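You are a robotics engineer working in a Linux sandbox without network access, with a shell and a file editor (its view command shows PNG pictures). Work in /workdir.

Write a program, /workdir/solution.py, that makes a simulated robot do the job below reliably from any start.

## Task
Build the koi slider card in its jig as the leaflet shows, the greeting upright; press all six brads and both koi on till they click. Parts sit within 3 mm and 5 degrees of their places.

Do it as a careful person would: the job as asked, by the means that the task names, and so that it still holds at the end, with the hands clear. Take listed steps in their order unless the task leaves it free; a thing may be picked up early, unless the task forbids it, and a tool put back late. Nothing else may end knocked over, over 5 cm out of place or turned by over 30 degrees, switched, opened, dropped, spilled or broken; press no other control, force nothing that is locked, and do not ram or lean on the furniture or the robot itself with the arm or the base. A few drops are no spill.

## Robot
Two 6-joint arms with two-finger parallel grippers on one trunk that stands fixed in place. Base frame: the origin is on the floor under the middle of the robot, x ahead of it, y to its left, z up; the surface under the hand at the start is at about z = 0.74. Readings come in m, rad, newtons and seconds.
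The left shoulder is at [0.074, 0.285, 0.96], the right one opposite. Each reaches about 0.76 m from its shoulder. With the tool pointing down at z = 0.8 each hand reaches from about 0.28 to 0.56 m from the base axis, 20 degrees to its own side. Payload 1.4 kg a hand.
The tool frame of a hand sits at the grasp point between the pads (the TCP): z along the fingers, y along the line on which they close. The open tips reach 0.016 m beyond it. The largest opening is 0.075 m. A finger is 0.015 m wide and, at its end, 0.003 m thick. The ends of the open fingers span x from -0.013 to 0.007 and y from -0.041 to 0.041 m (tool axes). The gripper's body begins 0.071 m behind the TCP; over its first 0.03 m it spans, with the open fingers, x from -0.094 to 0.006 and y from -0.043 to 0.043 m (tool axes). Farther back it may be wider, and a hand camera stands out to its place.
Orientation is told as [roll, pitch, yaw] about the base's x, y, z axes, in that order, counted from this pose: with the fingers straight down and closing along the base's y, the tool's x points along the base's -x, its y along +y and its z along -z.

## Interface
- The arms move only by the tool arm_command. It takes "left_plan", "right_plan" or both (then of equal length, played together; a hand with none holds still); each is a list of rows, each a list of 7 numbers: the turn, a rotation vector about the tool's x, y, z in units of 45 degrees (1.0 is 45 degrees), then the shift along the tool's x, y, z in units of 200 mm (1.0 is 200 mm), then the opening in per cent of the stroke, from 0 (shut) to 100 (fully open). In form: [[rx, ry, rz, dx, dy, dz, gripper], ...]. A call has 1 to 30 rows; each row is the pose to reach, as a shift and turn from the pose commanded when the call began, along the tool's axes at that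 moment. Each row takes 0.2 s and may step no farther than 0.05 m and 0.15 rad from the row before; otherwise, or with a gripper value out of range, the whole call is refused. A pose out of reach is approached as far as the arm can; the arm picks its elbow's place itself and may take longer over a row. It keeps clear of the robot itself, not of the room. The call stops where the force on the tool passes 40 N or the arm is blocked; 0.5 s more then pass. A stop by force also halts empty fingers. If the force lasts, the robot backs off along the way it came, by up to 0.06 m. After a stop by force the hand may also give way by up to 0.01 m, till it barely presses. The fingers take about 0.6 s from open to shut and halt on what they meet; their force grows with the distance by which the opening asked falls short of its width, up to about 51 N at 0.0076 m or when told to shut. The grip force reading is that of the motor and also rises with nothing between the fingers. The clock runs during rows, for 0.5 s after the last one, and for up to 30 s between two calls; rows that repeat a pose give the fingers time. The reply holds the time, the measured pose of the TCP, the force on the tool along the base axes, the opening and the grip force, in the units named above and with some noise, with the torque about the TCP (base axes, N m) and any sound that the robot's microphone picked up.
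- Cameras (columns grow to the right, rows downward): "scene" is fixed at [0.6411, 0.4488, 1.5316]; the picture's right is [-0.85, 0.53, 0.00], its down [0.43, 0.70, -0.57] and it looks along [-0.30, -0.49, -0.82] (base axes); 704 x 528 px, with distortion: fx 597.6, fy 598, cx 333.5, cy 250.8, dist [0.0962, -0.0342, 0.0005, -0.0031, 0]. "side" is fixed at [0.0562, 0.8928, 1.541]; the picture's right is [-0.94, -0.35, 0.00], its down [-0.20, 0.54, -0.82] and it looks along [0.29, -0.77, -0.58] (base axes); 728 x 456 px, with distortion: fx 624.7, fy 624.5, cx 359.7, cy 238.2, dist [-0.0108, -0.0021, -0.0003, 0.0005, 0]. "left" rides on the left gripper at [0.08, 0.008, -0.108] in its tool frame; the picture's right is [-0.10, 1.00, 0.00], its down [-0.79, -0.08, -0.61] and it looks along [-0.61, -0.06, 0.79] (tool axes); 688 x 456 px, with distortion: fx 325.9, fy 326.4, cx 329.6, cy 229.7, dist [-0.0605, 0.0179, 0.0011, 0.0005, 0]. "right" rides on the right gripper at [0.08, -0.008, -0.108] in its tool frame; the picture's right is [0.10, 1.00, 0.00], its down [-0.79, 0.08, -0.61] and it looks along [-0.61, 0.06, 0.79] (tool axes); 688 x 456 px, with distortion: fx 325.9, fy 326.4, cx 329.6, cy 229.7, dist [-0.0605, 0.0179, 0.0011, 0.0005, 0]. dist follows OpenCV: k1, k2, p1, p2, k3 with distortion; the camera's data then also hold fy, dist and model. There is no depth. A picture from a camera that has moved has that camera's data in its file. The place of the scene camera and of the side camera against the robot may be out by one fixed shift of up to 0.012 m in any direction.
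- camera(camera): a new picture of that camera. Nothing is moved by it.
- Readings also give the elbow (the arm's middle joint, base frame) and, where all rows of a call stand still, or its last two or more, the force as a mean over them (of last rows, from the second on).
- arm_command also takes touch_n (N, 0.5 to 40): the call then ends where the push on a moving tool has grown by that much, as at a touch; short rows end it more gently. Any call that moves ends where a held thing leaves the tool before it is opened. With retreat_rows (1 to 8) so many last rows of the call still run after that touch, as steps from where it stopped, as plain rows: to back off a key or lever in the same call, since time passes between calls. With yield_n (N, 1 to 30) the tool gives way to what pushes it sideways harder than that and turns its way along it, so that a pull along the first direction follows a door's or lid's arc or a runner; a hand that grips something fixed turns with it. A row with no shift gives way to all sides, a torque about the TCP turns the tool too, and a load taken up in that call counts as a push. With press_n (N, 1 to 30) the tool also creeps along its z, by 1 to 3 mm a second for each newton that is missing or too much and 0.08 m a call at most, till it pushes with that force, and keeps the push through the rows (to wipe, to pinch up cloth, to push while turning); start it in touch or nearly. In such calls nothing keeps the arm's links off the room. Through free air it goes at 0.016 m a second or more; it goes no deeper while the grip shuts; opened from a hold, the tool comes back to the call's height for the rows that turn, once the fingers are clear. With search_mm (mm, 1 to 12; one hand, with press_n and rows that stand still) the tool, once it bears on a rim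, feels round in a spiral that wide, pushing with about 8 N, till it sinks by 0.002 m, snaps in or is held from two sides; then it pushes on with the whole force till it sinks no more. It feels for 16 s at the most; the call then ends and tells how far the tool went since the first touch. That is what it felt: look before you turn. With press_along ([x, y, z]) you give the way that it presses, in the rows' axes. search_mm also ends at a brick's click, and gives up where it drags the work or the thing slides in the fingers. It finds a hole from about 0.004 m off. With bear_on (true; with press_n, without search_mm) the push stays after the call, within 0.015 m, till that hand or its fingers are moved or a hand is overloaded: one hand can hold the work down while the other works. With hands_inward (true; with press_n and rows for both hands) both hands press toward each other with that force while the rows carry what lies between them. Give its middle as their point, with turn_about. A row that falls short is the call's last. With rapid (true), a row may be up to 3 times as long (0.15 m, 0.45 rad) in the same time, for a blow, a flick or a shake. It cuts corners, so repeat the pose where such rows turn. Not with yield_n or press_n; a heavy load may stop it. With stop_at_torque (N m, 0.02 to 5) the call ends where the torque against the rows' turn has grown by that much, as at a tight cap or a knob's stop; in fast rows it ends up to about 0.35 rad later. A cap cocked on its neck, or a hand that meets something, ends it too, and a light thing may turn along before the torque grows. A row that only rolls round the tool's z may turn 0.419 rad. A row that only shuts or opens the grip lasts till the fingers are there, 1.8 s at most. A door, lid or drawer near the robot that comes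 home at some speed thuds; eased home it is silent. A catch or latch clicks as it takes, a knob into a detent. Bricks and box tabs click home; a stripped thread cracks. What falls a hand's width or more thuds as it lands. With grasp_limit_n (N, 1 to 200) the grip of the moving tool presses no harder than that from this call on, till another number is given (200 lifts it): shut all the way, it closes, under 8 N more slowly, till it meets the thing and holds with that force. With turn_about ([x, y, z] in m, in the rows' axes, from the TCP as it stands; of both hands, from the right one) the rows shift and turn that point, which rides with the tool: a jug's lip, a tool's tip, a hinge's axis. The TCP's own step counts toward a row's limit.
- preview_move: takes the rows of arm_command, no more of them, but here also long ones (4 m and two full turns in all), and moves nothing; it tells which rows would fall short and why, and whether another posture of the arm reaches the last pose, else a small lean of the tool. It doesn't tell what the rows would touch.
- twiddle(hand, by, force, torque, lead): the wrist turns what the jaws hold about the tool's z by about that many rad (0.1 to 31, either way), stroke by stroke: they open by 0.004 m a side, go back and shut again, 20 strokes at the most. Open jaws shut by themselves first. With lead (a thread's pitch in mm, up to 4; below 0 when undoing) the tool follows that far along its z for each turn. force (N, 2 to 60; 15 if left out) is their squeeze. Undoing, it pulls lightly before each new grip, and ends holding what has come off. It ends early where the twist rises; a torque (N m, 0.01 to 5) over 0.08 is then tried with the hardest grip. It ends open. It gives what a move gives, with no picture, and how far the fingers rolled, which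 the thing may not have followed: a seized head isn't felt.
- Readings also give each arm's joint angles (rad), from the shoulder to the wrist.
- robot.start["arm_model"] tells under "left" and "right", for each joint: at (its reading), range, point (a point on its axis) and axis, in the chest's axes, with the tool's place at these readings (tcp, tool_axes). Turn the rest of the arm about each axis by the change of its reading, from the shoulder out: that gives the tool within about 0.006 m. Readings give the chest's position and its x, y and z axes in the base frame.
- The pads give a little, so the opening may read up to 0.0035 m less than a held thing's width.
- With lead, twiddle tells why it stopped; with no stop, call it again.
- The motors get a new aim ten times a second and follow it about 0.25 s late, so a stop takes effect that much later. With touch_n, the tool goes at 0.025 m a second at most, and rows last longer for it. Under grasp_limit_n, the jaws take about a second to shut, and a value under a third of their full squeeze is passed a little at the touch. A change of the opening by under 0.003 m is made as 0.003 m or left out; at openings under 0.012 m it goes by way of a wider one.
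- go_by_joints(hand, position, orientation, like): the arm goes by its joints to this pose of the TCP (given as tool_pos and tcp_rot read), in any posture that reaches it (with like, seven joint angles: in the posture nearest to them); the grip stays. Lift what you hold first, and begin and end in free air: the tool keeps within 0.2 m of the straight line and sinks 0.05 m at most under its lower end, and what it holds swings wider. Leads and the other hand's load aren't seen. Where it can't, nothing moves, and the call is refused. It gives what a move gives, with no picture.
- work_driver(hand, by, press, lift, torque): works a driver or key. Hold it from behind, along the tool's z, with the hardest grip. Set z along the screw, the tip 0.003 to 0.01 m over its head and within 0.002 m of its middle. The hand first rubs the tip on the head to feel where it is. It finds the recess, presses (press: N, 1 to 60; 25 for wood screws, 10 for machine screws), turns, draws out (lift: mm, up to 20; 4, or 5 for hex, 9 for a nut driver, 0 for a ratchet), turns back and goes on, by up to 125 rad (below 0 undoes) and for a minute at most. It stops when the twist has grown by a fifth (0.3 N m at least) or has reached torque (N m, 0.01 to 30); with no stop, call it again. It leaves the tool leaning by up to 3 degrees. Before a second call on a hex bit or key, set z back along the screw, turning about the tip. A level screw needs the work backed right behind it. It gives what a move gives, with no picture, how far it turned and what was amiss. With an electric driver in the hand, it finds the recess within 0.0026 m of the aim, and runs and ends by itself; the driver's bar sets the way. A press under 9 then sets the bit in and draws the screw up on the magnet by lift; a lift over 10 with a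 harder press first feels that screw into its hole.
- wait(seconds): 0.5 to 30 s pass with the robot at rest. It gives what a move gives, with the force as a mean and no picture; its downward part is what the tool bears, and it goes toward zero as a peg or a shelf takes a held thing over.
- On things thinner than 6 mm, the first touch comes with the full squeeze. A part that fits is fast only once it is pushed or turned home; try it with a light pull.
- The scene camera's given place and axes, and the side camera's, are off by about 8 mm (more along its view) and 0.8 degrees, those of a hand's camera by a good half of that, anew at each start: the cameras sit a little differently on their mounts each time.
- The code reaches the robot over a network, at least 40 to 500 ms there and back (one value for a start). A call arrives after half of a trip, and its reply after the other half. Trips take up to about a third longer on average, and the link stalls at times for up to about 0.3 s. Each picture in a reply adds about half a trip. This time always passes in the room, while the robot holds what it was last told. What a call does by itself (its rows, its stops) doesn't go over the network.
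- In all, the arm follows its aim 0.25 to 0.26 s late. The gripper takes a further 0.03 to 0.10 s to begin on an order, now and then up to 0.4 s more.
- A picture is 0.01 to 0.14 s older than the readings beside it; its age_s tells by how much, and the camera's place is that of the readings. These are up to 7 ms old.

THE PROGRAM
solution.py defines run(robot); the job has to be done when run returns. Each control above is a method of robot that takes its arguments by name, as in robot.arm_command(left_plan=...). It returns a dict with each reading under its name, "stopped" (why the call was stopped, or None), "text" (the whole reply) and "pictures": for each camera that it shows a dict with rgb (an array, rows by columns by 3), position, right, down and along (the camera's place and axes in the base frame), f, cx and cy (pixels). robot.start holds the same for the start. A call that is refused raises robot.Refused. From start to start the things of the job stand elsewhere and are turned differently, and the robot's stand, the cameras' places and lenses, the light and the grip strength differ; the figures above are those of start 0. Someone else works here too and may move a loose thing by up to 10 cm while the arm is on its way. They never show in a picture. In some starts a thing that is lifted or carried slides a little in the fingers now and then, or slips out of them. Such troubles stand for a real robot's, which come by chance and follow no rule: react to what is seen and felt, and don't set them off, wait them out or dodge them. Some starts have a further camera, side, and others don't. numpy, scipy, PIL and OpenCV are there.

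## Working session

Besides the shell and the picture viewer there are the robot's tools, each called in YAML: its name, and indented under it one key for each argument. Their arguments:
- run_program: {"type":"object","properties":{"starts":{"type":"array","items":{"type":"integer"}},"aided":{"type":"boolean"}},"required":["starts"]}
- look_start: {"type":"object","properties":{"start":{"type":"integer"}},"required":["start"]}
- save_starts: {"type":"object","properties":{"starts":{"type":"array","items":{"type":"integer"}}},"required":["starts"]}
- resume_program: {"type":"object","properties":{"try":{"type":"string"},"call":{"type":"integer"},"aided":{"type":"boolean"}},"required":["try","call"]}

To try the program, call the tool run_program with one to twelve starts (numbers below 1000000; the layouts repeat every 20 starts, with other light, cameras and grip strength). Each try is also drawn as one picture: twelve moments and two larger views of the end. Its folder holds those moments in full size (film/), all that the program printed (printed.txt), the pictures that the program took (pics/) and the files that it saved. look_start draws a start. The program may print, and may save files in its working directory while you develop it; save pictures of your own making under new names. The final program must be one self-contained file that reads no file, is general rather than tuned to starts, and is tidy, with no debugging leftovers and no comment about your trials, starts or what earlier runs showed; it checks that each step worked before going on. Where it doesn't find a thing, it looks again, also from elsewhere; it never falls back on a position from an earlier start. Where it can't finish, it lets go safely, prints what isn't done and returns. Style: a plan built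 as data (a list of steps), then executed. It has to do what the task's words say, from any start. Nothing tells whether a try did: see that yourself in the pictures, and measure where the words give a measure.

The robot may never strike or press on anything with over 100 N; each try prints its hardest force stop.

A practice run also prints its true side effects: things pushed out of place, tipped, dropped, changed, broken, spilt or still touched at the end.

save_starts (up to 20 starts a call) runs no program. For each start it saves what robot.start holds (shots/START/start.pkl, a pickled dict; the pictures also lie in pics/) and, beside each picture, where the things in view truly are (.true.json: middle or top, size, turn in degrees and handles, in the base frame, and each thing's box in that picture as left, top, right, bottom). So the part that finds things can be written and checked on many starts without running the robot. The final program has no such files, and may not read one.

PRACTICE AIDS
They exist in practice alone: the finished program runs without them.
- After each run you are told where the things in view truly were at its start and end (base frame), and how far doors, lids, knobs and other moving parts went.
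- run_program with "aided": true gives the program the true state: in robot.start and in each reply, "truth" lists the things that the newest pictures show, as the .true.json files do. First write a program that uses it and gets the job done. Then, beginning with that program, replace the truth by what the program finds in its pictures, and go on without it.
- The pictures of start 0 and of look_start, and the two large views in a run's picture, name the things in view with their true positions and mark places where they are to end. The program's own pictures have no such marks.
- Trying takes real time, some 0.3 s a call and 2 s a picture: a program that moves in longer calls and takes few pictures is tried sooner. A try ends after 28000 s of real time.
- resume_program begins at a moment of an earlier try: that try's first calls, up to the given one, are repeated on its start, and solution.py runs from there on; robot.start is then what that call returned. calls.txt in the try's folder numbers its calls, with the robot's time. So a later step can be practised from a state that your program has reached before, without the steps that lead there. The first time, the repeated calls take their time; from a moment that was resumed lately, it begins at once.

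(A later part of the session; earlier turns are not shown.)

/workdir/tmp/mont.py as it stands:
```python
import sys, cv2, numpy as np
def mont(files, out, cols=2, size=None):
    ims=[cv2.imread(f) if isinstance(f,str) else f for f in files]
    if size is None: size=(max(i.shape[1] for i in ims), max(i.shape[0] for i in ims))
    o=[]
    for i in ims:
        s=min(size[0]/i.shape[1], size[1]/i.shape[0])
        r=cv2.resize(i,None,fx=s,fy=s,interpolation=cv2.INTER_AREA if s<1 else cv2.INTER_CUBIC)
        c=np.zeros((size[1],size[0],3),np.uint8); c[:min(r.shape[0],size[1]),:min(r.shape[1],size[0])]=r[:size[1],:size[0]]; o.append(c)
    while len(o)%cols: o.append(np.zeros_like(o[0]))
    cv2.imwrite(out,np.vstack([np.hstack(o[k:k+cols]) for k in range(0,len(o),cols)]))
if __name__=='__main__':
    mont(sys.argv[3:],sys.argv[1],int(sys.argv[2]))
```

View /workdir/tmp/m1.png

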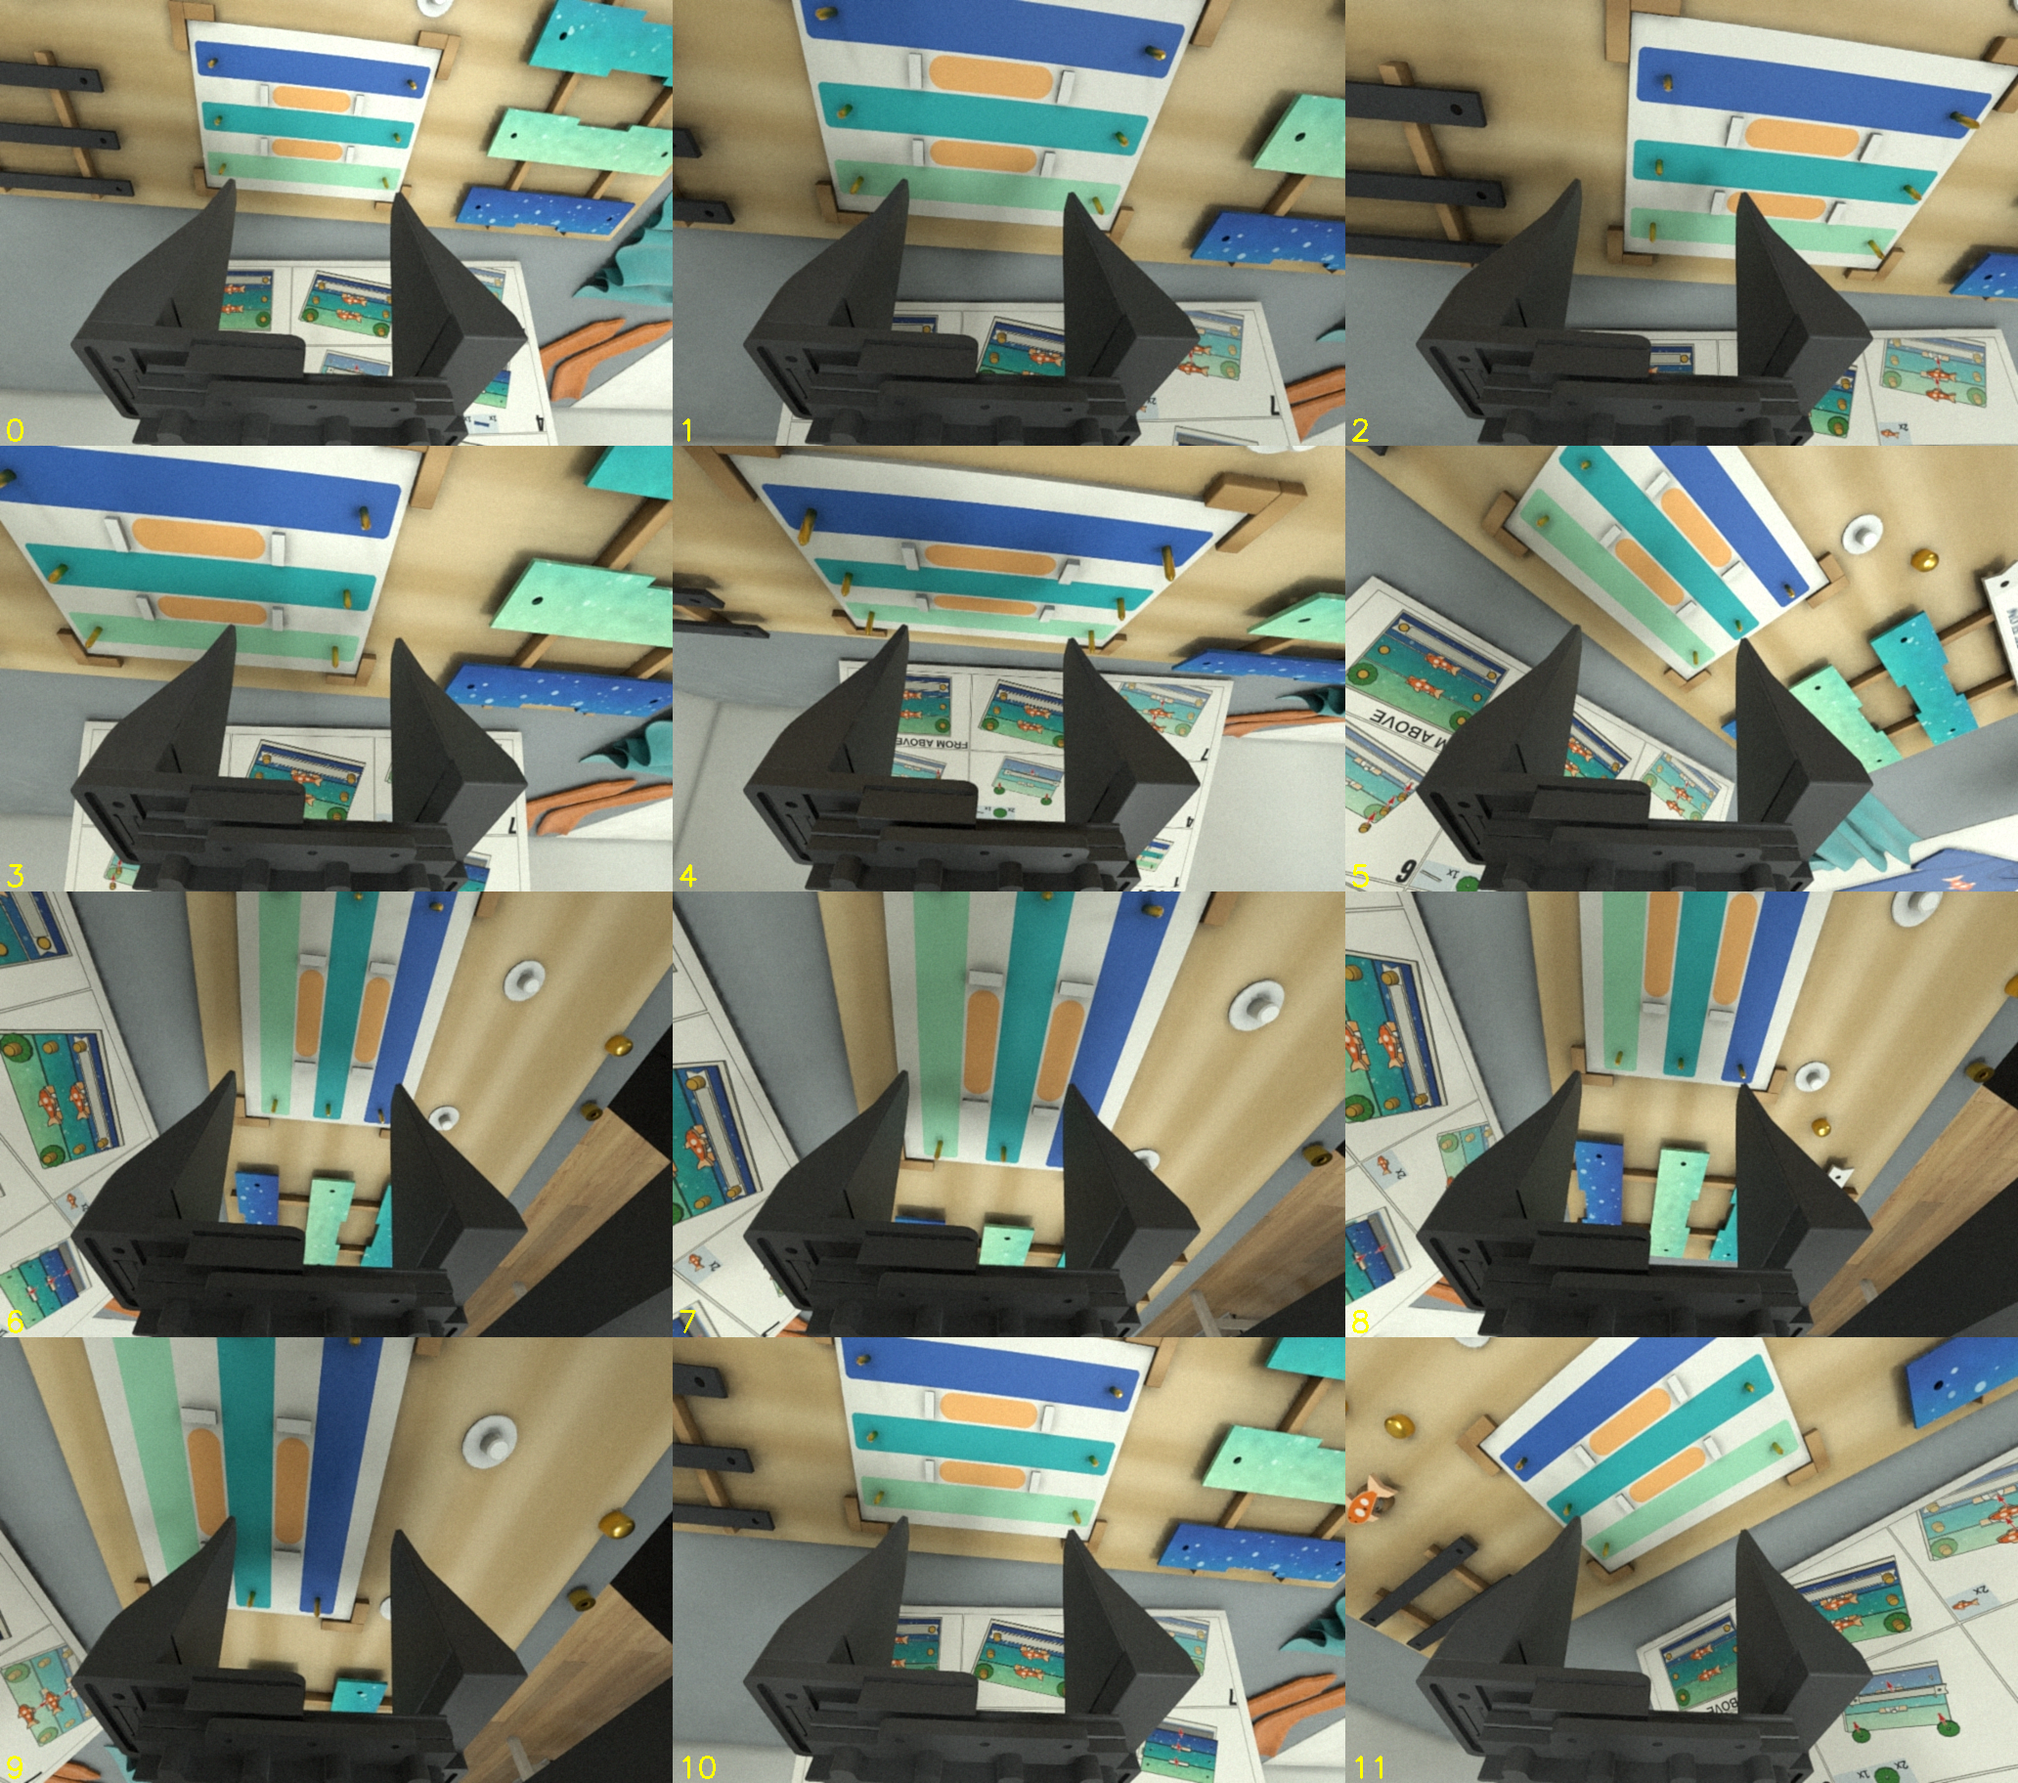

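View /workdir/tmp/m2.png

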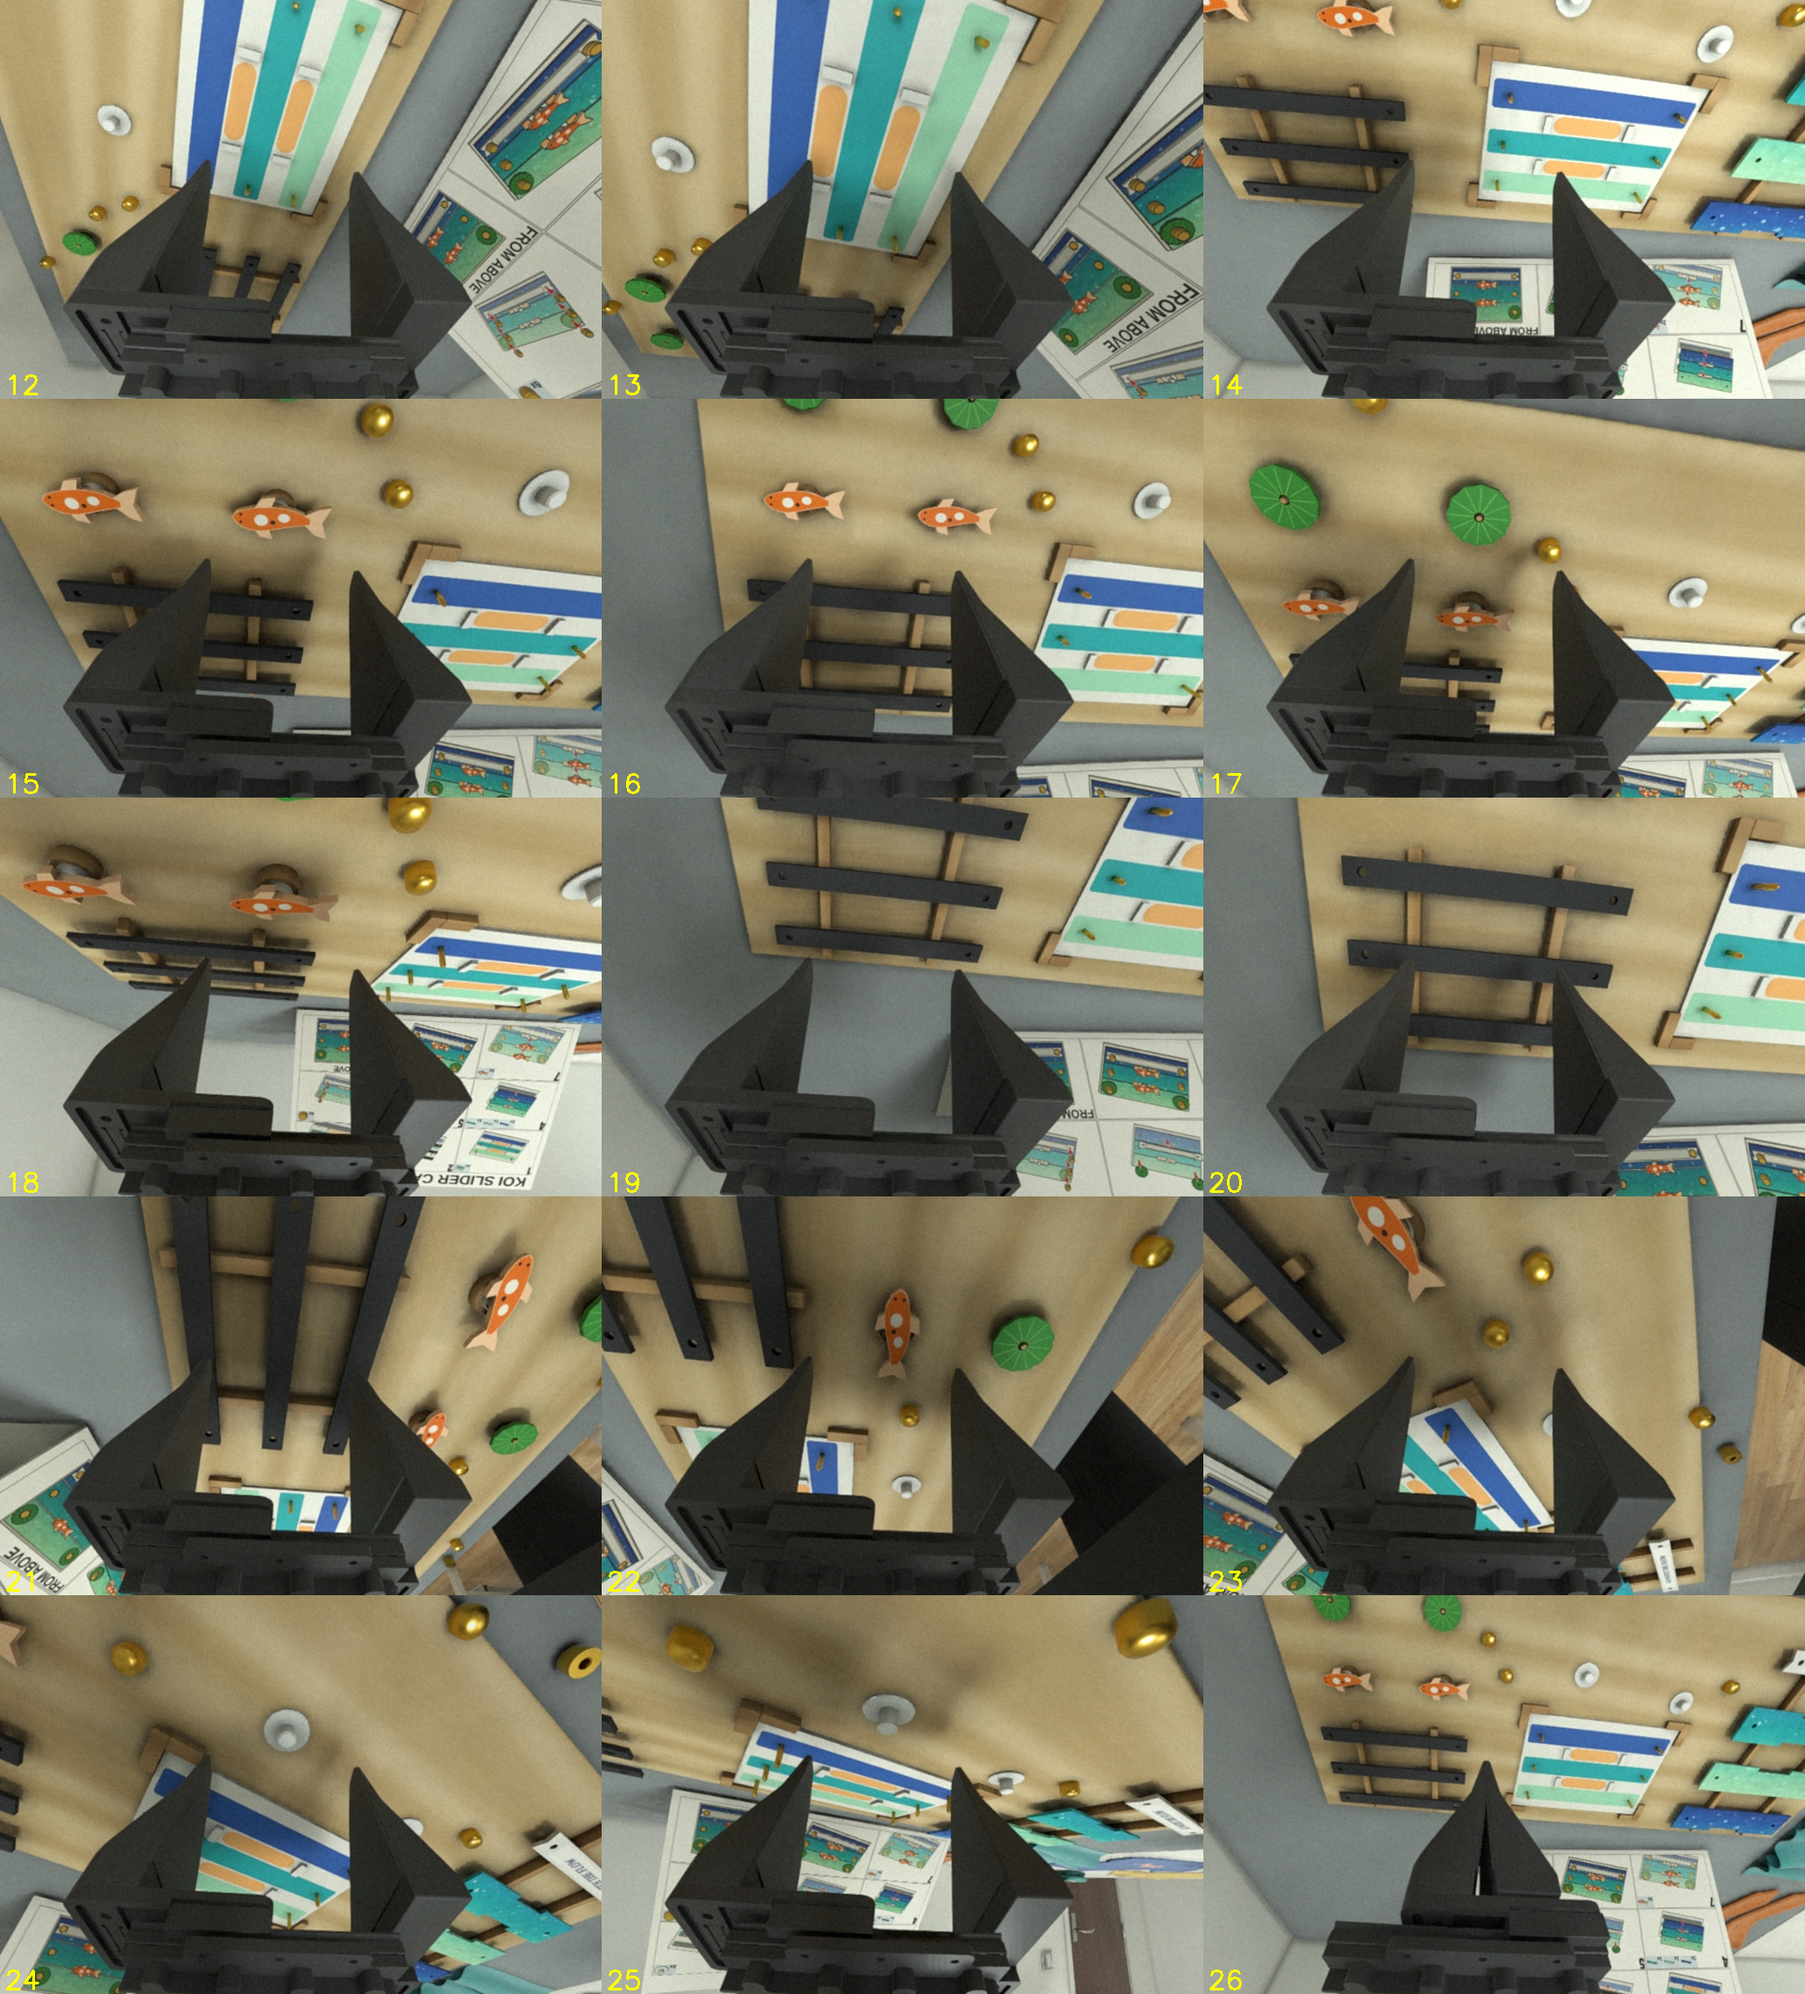

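View /workdir/tmp/m3.png

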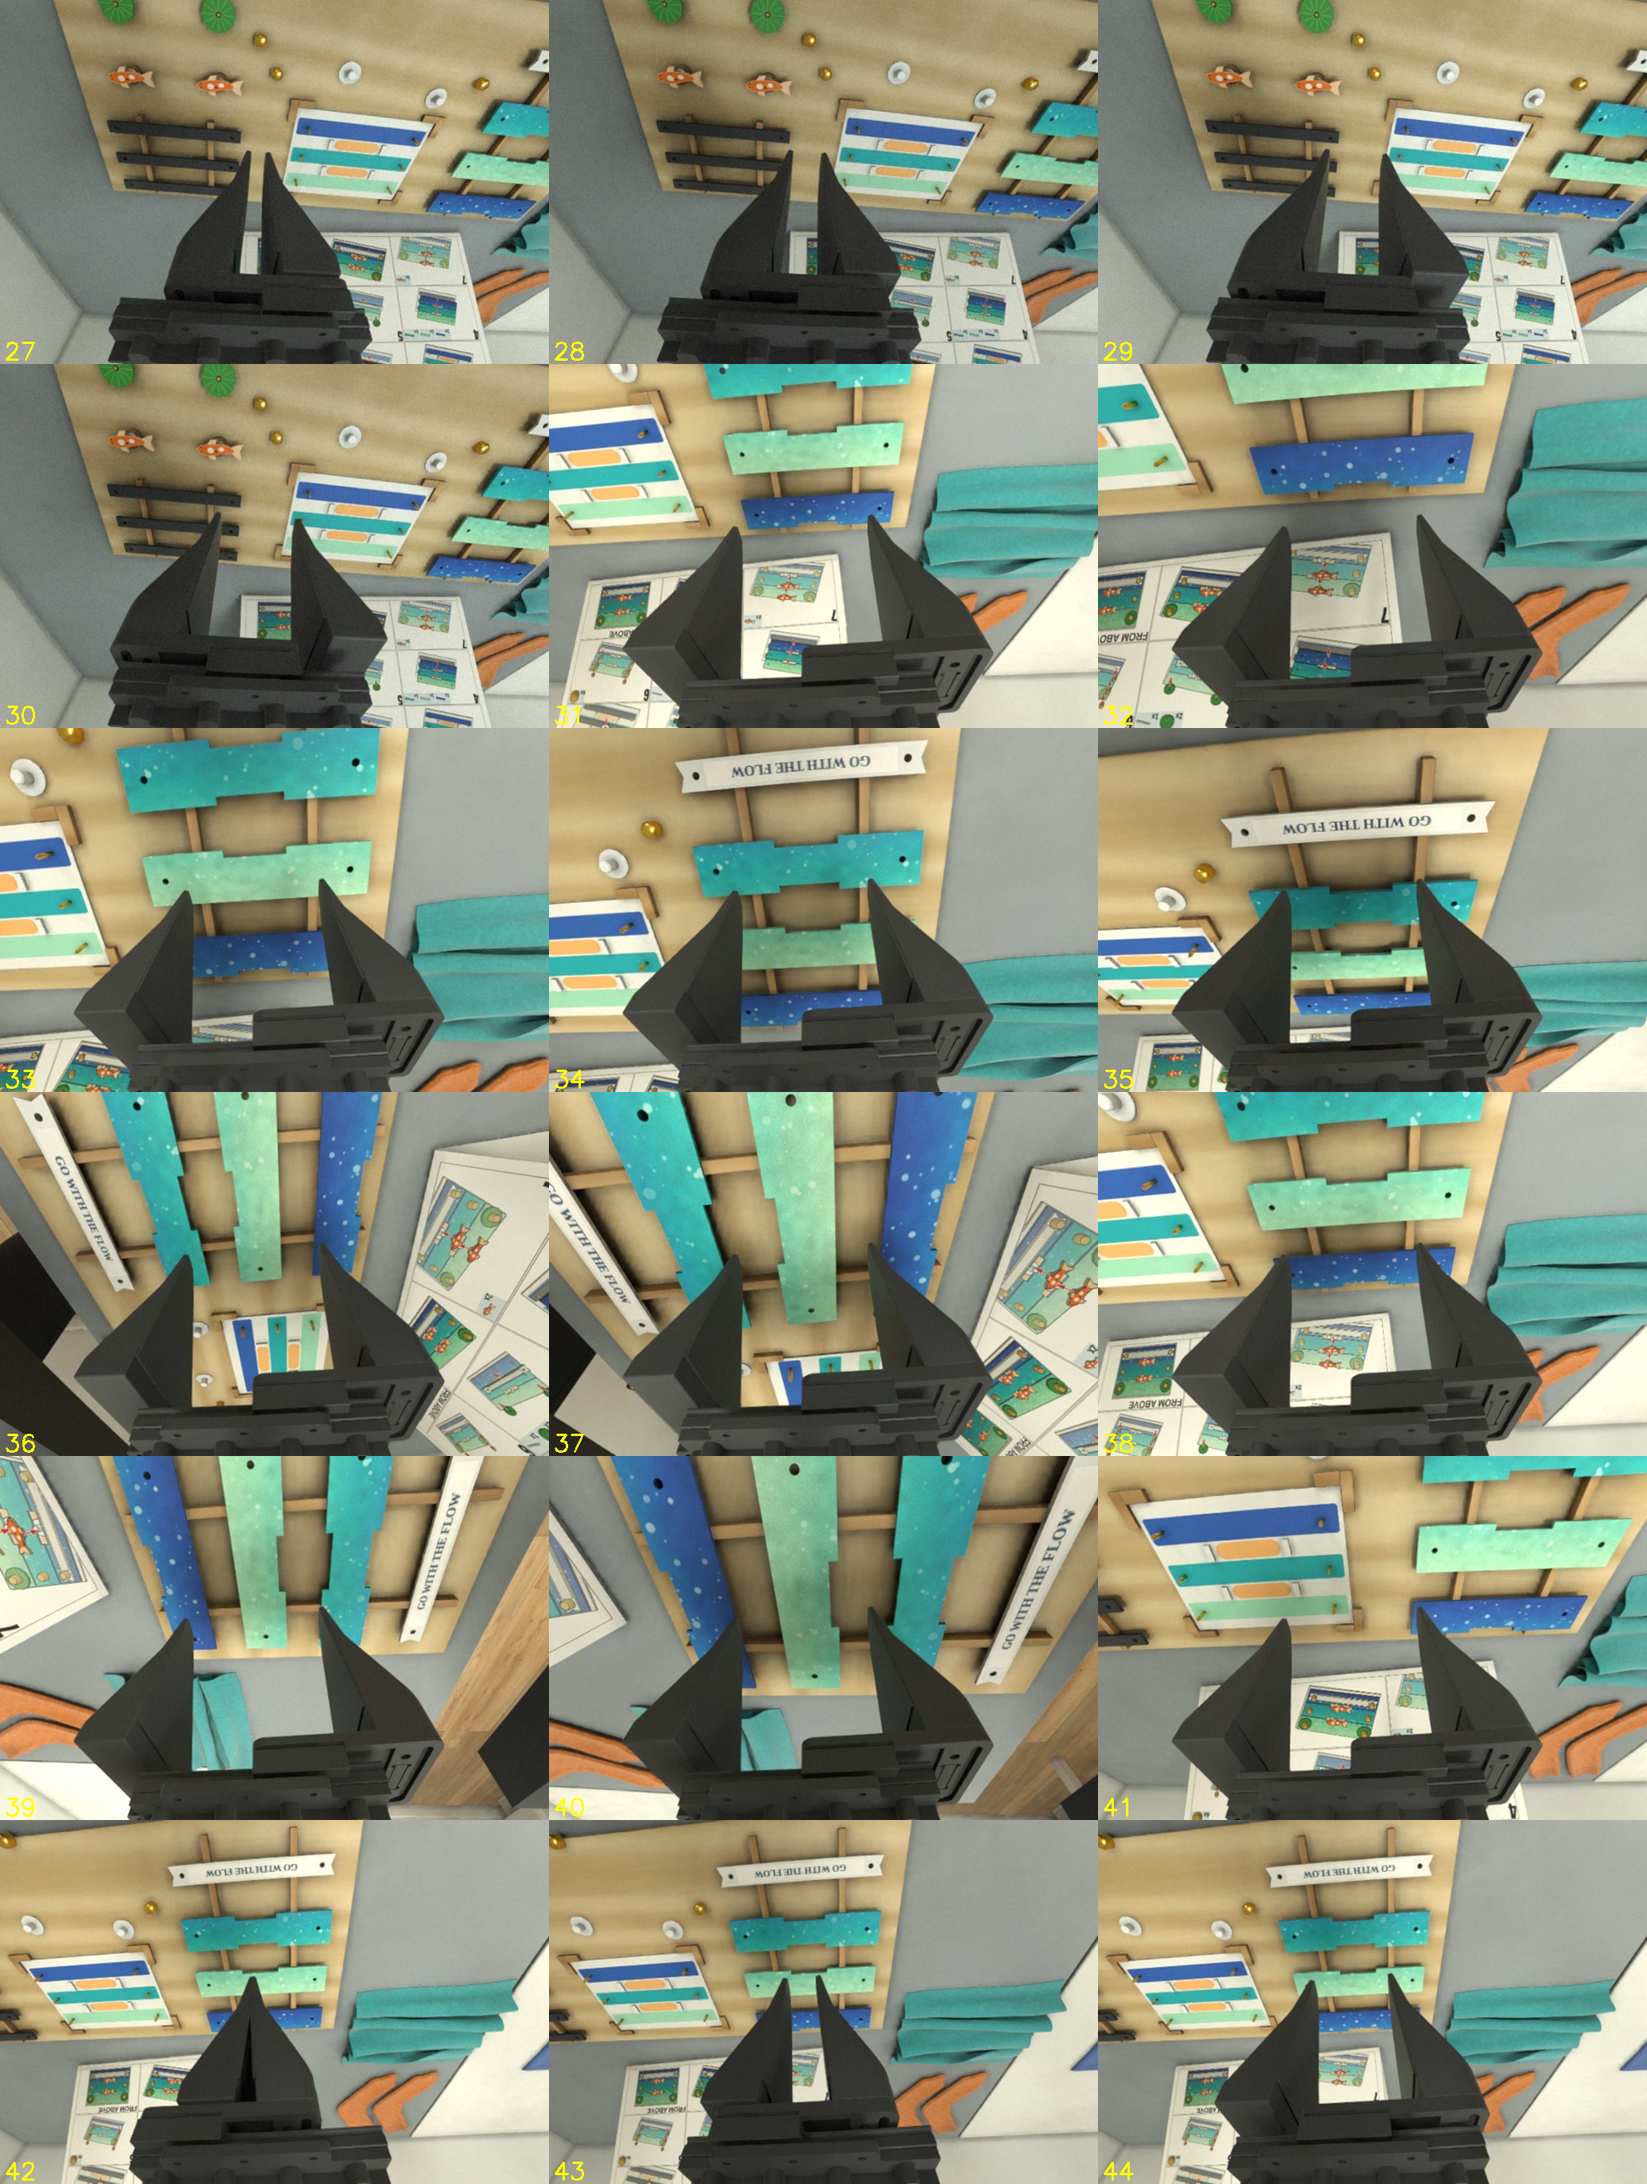

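```bash
cd /workdir; python3 - <<'E'
import json,glob
for s in range(20):
    th={}
    for f in glob.glob(f'shots/{s}/pics/*.true.json'):
        for t in json.load(open(f))['things']:
            th[(t['name'],tuple(t['centre']))]=t
    print(s,[ (k[0][-4:],k[1],t['tilt'],t['size']) for k,t in th.items() if t['tilt']], len(th))
E
python3 - <<'E'
import pickle,cv2,sys,numpy as np
sys.path.insert(0,'/workdir/tmp')
from mont import mont
log=pickle.load(open('/workdir/runs/003_start14/log.pkl','rb'))
def c(i,x,y,w=50): 
    im=log[i]['pic']['rgb'][:,:,::-1]; x=min(max(x,w),688-w); y=min(max(y,w),456-w); return cv2.resize(im[y-w:y+w,x-w:x+w],(400,400),interpolation=cv2.INTER_CUBIC)
mont([c(4,505,115,30),c(4,140,85,30),c(25,328,135,40),c(25,620,35,40),c(24,660,75,30),c(18,320,110,60),c(22,340,155,60),c(17,315,130,45)],'/workdir/tmp/m1.png',4)
E
```

```text
0 [] 16
1 [] 16
2 [] 16
3 [] 16
4 [] 16
5 [] 16
6 [('brad', (0.36, -0.004, 0.745), 180, [0.014, 0.014, 0.011])] 16
7 [('brad', (0.26, 0.156, 0.745), 180, [0.014, 0.014, 0.011])] 16
8 [] 16
9 [('brad', (0.318, 0.266, 0.749), 43, [0.014, 0.014, 0.011])] 16
10 [] 16
11 [] 16
12 [] 16
13 [] 16
14 [('brad', (0.205, 0.003, 0.745), 180, [0.014, 0.014, 0.011])] 16
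15 [('brad', (0.211, -0.046, 0.747), 90, [0.014, 0.014, 0.011])] 16
16 [] 16
17 [] 16
18 [('brad', (0.219, 0.107, 0.748), 32, [0.014, 0.014, 0.011])] 16
19 [('brad', (0.256, 0.092, 0.745), 180, [0.014, 0.014, 0.011])] 16
```

View /workdir/tmp/m1.png

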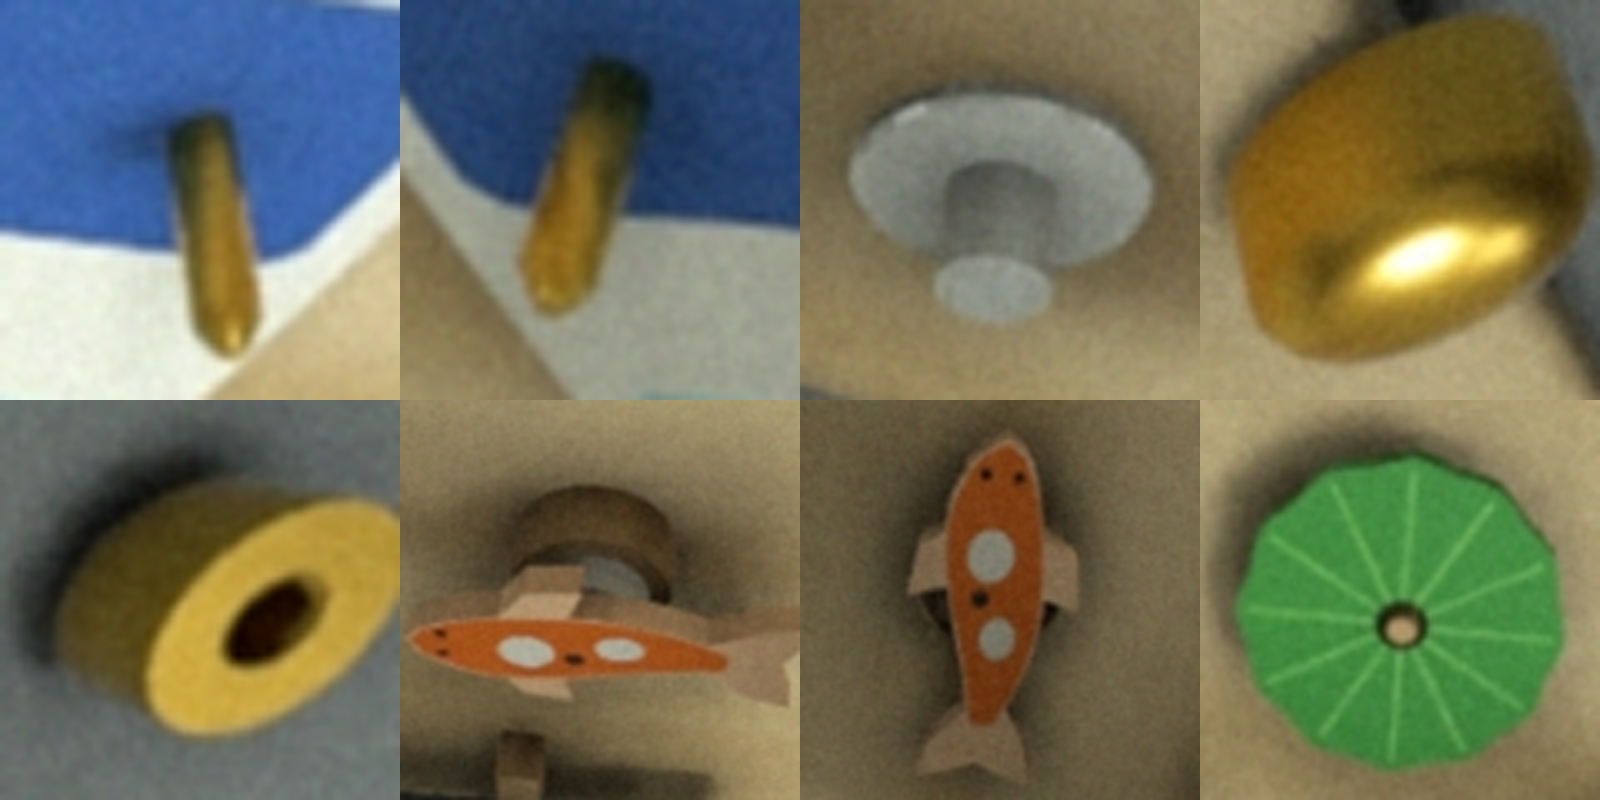

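```bash
cd /workdir; cat > tmp/vis.py <<'E'
import numpy as np, cv2, pickle
from scipy.spatial.transform import Rotation as Rot
np.set_printoptions(precision=4,suppress=True,linewidth=170)
def rv(v): return cv2.Rodrigues(np.asarray(v,float))[0]
def vr(R): return Rot.from_matrix(R).as_rotvec()
class Cam:
    def __init__(s,pic):
        s.rgb=pic['rgb']; s.f=np.array([pic['f'],pic.get('fy',pic['f'])]); s.c=np.array([pic['cx'],pic['cy']]); s.d=np.array(pic.get('dist',[0]*5),float)
        s.R=Rot.from_matrix(np.array([pic['right'],pic['down'],pic['along']]).T).as_matrix(); s.p=np.array(pic['position'],float)
        s.img=cv2.GaussianBlur(s.rgb.astype(np.float32),(0,0),0.7)
    def pix(s,X):
        z=np.maximum(X[...,2],1e-3); x=np.clip(X[...,0]/z,-2,2);y=np.clip(X[...,1]/z,-2,2); r=x*x+y*y; k1,k2,p1,p2,k3=s.d
        a=1+r*(k1+r*(k2+r*k3))
        return np.stack([x*a+2*p1*x*y+p2*(r+2*x*x),y*a+p1*(r+2*y*y)+2*p2*x*y],-1)*s.f+s.c
    def proj(s,P): return s.pix((np.asarray(P)-s.p)@s.R)
    def ray(s,uv):
        K=np.array([[s.f[0],0,s.c[0]],[0,s.f[1],s.c[1]],[0,0,1]])
        n=cv2.undistortPointsIter(np.array(uv,float).reshape(-1,1,2),K,s.d,None,None,(3,30,1e-9)).reshape(-1,2)
        return np.c_[n,np.ones(len(n))]@s.R.T
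    def hit(s,uv,z):
        r=s.ray(uv); return s.p+r*((z-s.p[2])/r[:,2])[:,None]
    def ortho(s,x0,x1,y0,y1,z,res):
        X,Y=np.meshgrid(np.arange(x1,x0,-res),np.arange(y1,y0,-res),indexing='ij')
        uv=s.proj(np.stack([X,Y,0*X+z],-1)).astype(np.float32)
        return cv2.remap(s.rgb,uv[...,0],uv[...,1],cv2.INTER_CUBIC)
E
cd tmp; python3 - <<'E'
from vis import *
from scipy.optimize import least_squares
log=pickle.load(open('../runs/003_start14/log.pkl','rb'))
ims=[]
for i in (14,41):
    c=Cam(log[i]['pic']); o=c.ortho(0.25,0.56,-0.40,0.30,0.755,0.0005)[:,:,::-1].copy()
    for t in log[i]['truth']:
        x,y,_=t['centre']; cv2.drawMarker(o,(int((0.30-y)/0.0005),int((0.56-x)/0.0005)),(0,0,255),0,12,2)
    ims.append(o)
cv2.imwrite('m1.png',cv2.resize(np.vstack(ims),None,fx=0.7,fy=0.7,interpolation=cv2.INTER_AREA))
E
```

```text
(no output)
```

View /workdir/tmp/m1.png

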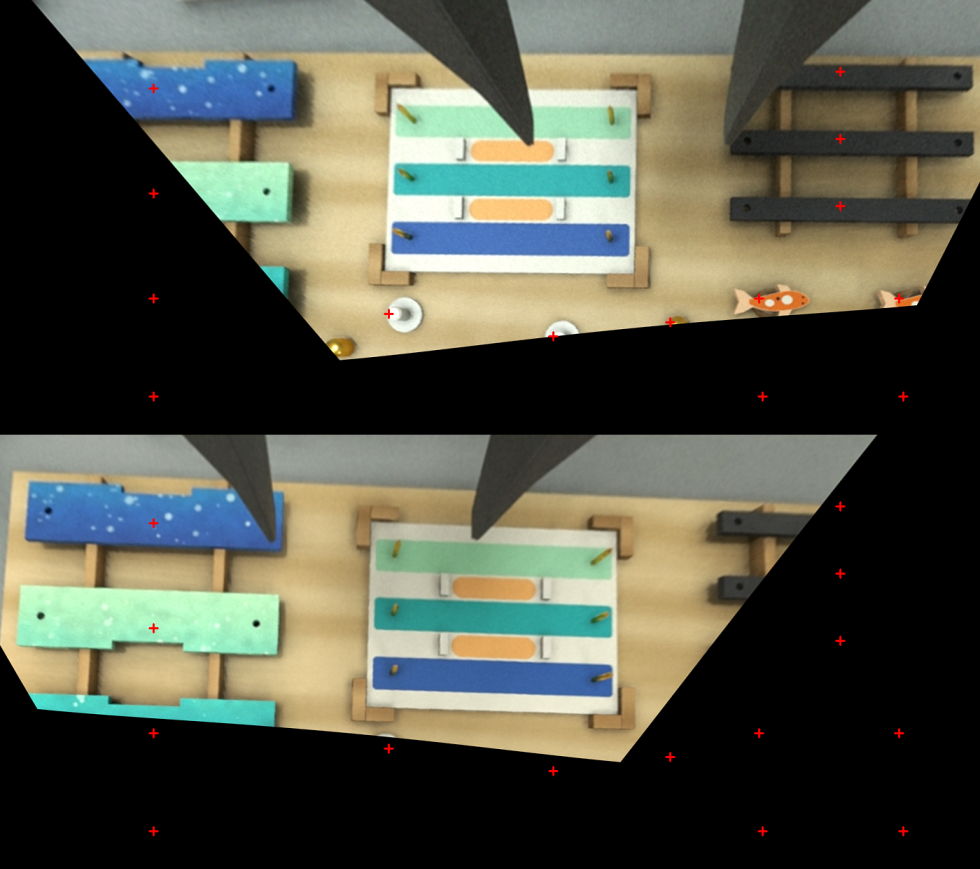

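```bash
cd /workdir/tmp; python3 - <<'E'
from vis import *
import glob
# colours of known things across starts, from the start pictures of the hands (ortho + truth)
log=pickle.load(open('../runs/003_start14/log.pkl','rb'))
def show(i,pts):
    im=log[i]['pic']['rgb'].astype(float)
    print(i,{k:tuple(np.median(im[y-2:y+3,x-2:x+3].reshape(-1,3),0).astype(int).tolist()) for k,(x,y) in pts.items()})
show(10,dict(blue=(320,40),teal=(320,108),mint=(320,167),orange=(320,72),white=(230,68),wood=(120,120),black=(30,120),mintband=(620,140),blueband=(600,215),table=(100,260),finger=(200,270)))
show(34,dict(banner=(215,57),tealband=(300,172),mint=(300,275),wood=(80,60),white=(60,215),table=(600,150),finger=(200,270)))
show(22,dict(lily=(470,150),koi=(340,120),fin=(333,196),black=(95,130),wood=(420,60),brad=(352,252)))
im=log[34]['pic']['rgb']; print(im[138:156,300].T); im=log[1]['pic']['rgb']; print(im[94:110,250].T)
im=log[20]['pic']['rgb']; print(im[66:106,330].T)
E
```

```text
10 {'blue': (68, 110, 179), 'teal': (59, 177, 175), 'mint': (133, 189, 152), 'orange': (248, 194, 120), 'white': (226, 231, 214), 'wood': (155, 136, 90), 'black': (46, 49, 47), 'mintband': (167, 237, 192), 'blueband': (59, 103, 174), 'table': (120, 127, 123), 'finger': (57, 58, 53)}
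34 {'banner': (216, 212, 193), 'tealband': (47, 153, 146), 'mint': (106, 156, 117), 'wood': (177, 153, 100), 'white': (175, 152, 105), 'table': (162, 169, 160), 'finger': (60, 59, 54)}
22 {'lily': (52, 106, 49), 'koi': (126, 61, 19), 'fin': (112, 91, 66), 'black': (41, 43, 41), 'wood': (141, 127, 93), 'brad': (99, 79, 21)}
[[136 136 136 132 124 119 112 104  95  84  73  66  57  50  50  50  48  47]
 [120 120 121 115 109 106  98  93  89  93 112 137 147 150 148 147 145 144]
 [ 85  85  85  81  77  75  69  65  64  76 105 137 150 152 152 149 147 146]]
[[ 45  41  44  42  44  43  40  42  46  47  45  43  43  47  47  46]
 [132 136 142 140 144 145 144 146 149 150 153 149 151 156 156 155]
 [128 131 139 141 141 144 143 144 147 150 150 147 150 152 152 153]]
[[161 158 155 151 153 154 153 150 146 143 141 139 138 133 128 128 120  90  61  55  57  56  57  64  61  57  58  58  58  61  53  57  56  51  54  59  60  53  53  55]
 [143 140 138 136 136 139 138 133 129 126 126 123 122 119 114 114 109  85  63  56  58  58  57  63  63  58  58  60  59  64  60  63  60  56  58  61  61  56  55  58]
 [103  99  98  95  98  99  98  94  93  92  91  86  86  82  80  85  86  69  52  54  59  57  57  63  61  56  56  57  58  62  55  60  59  54  54  60  59  55  56  57]]
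```

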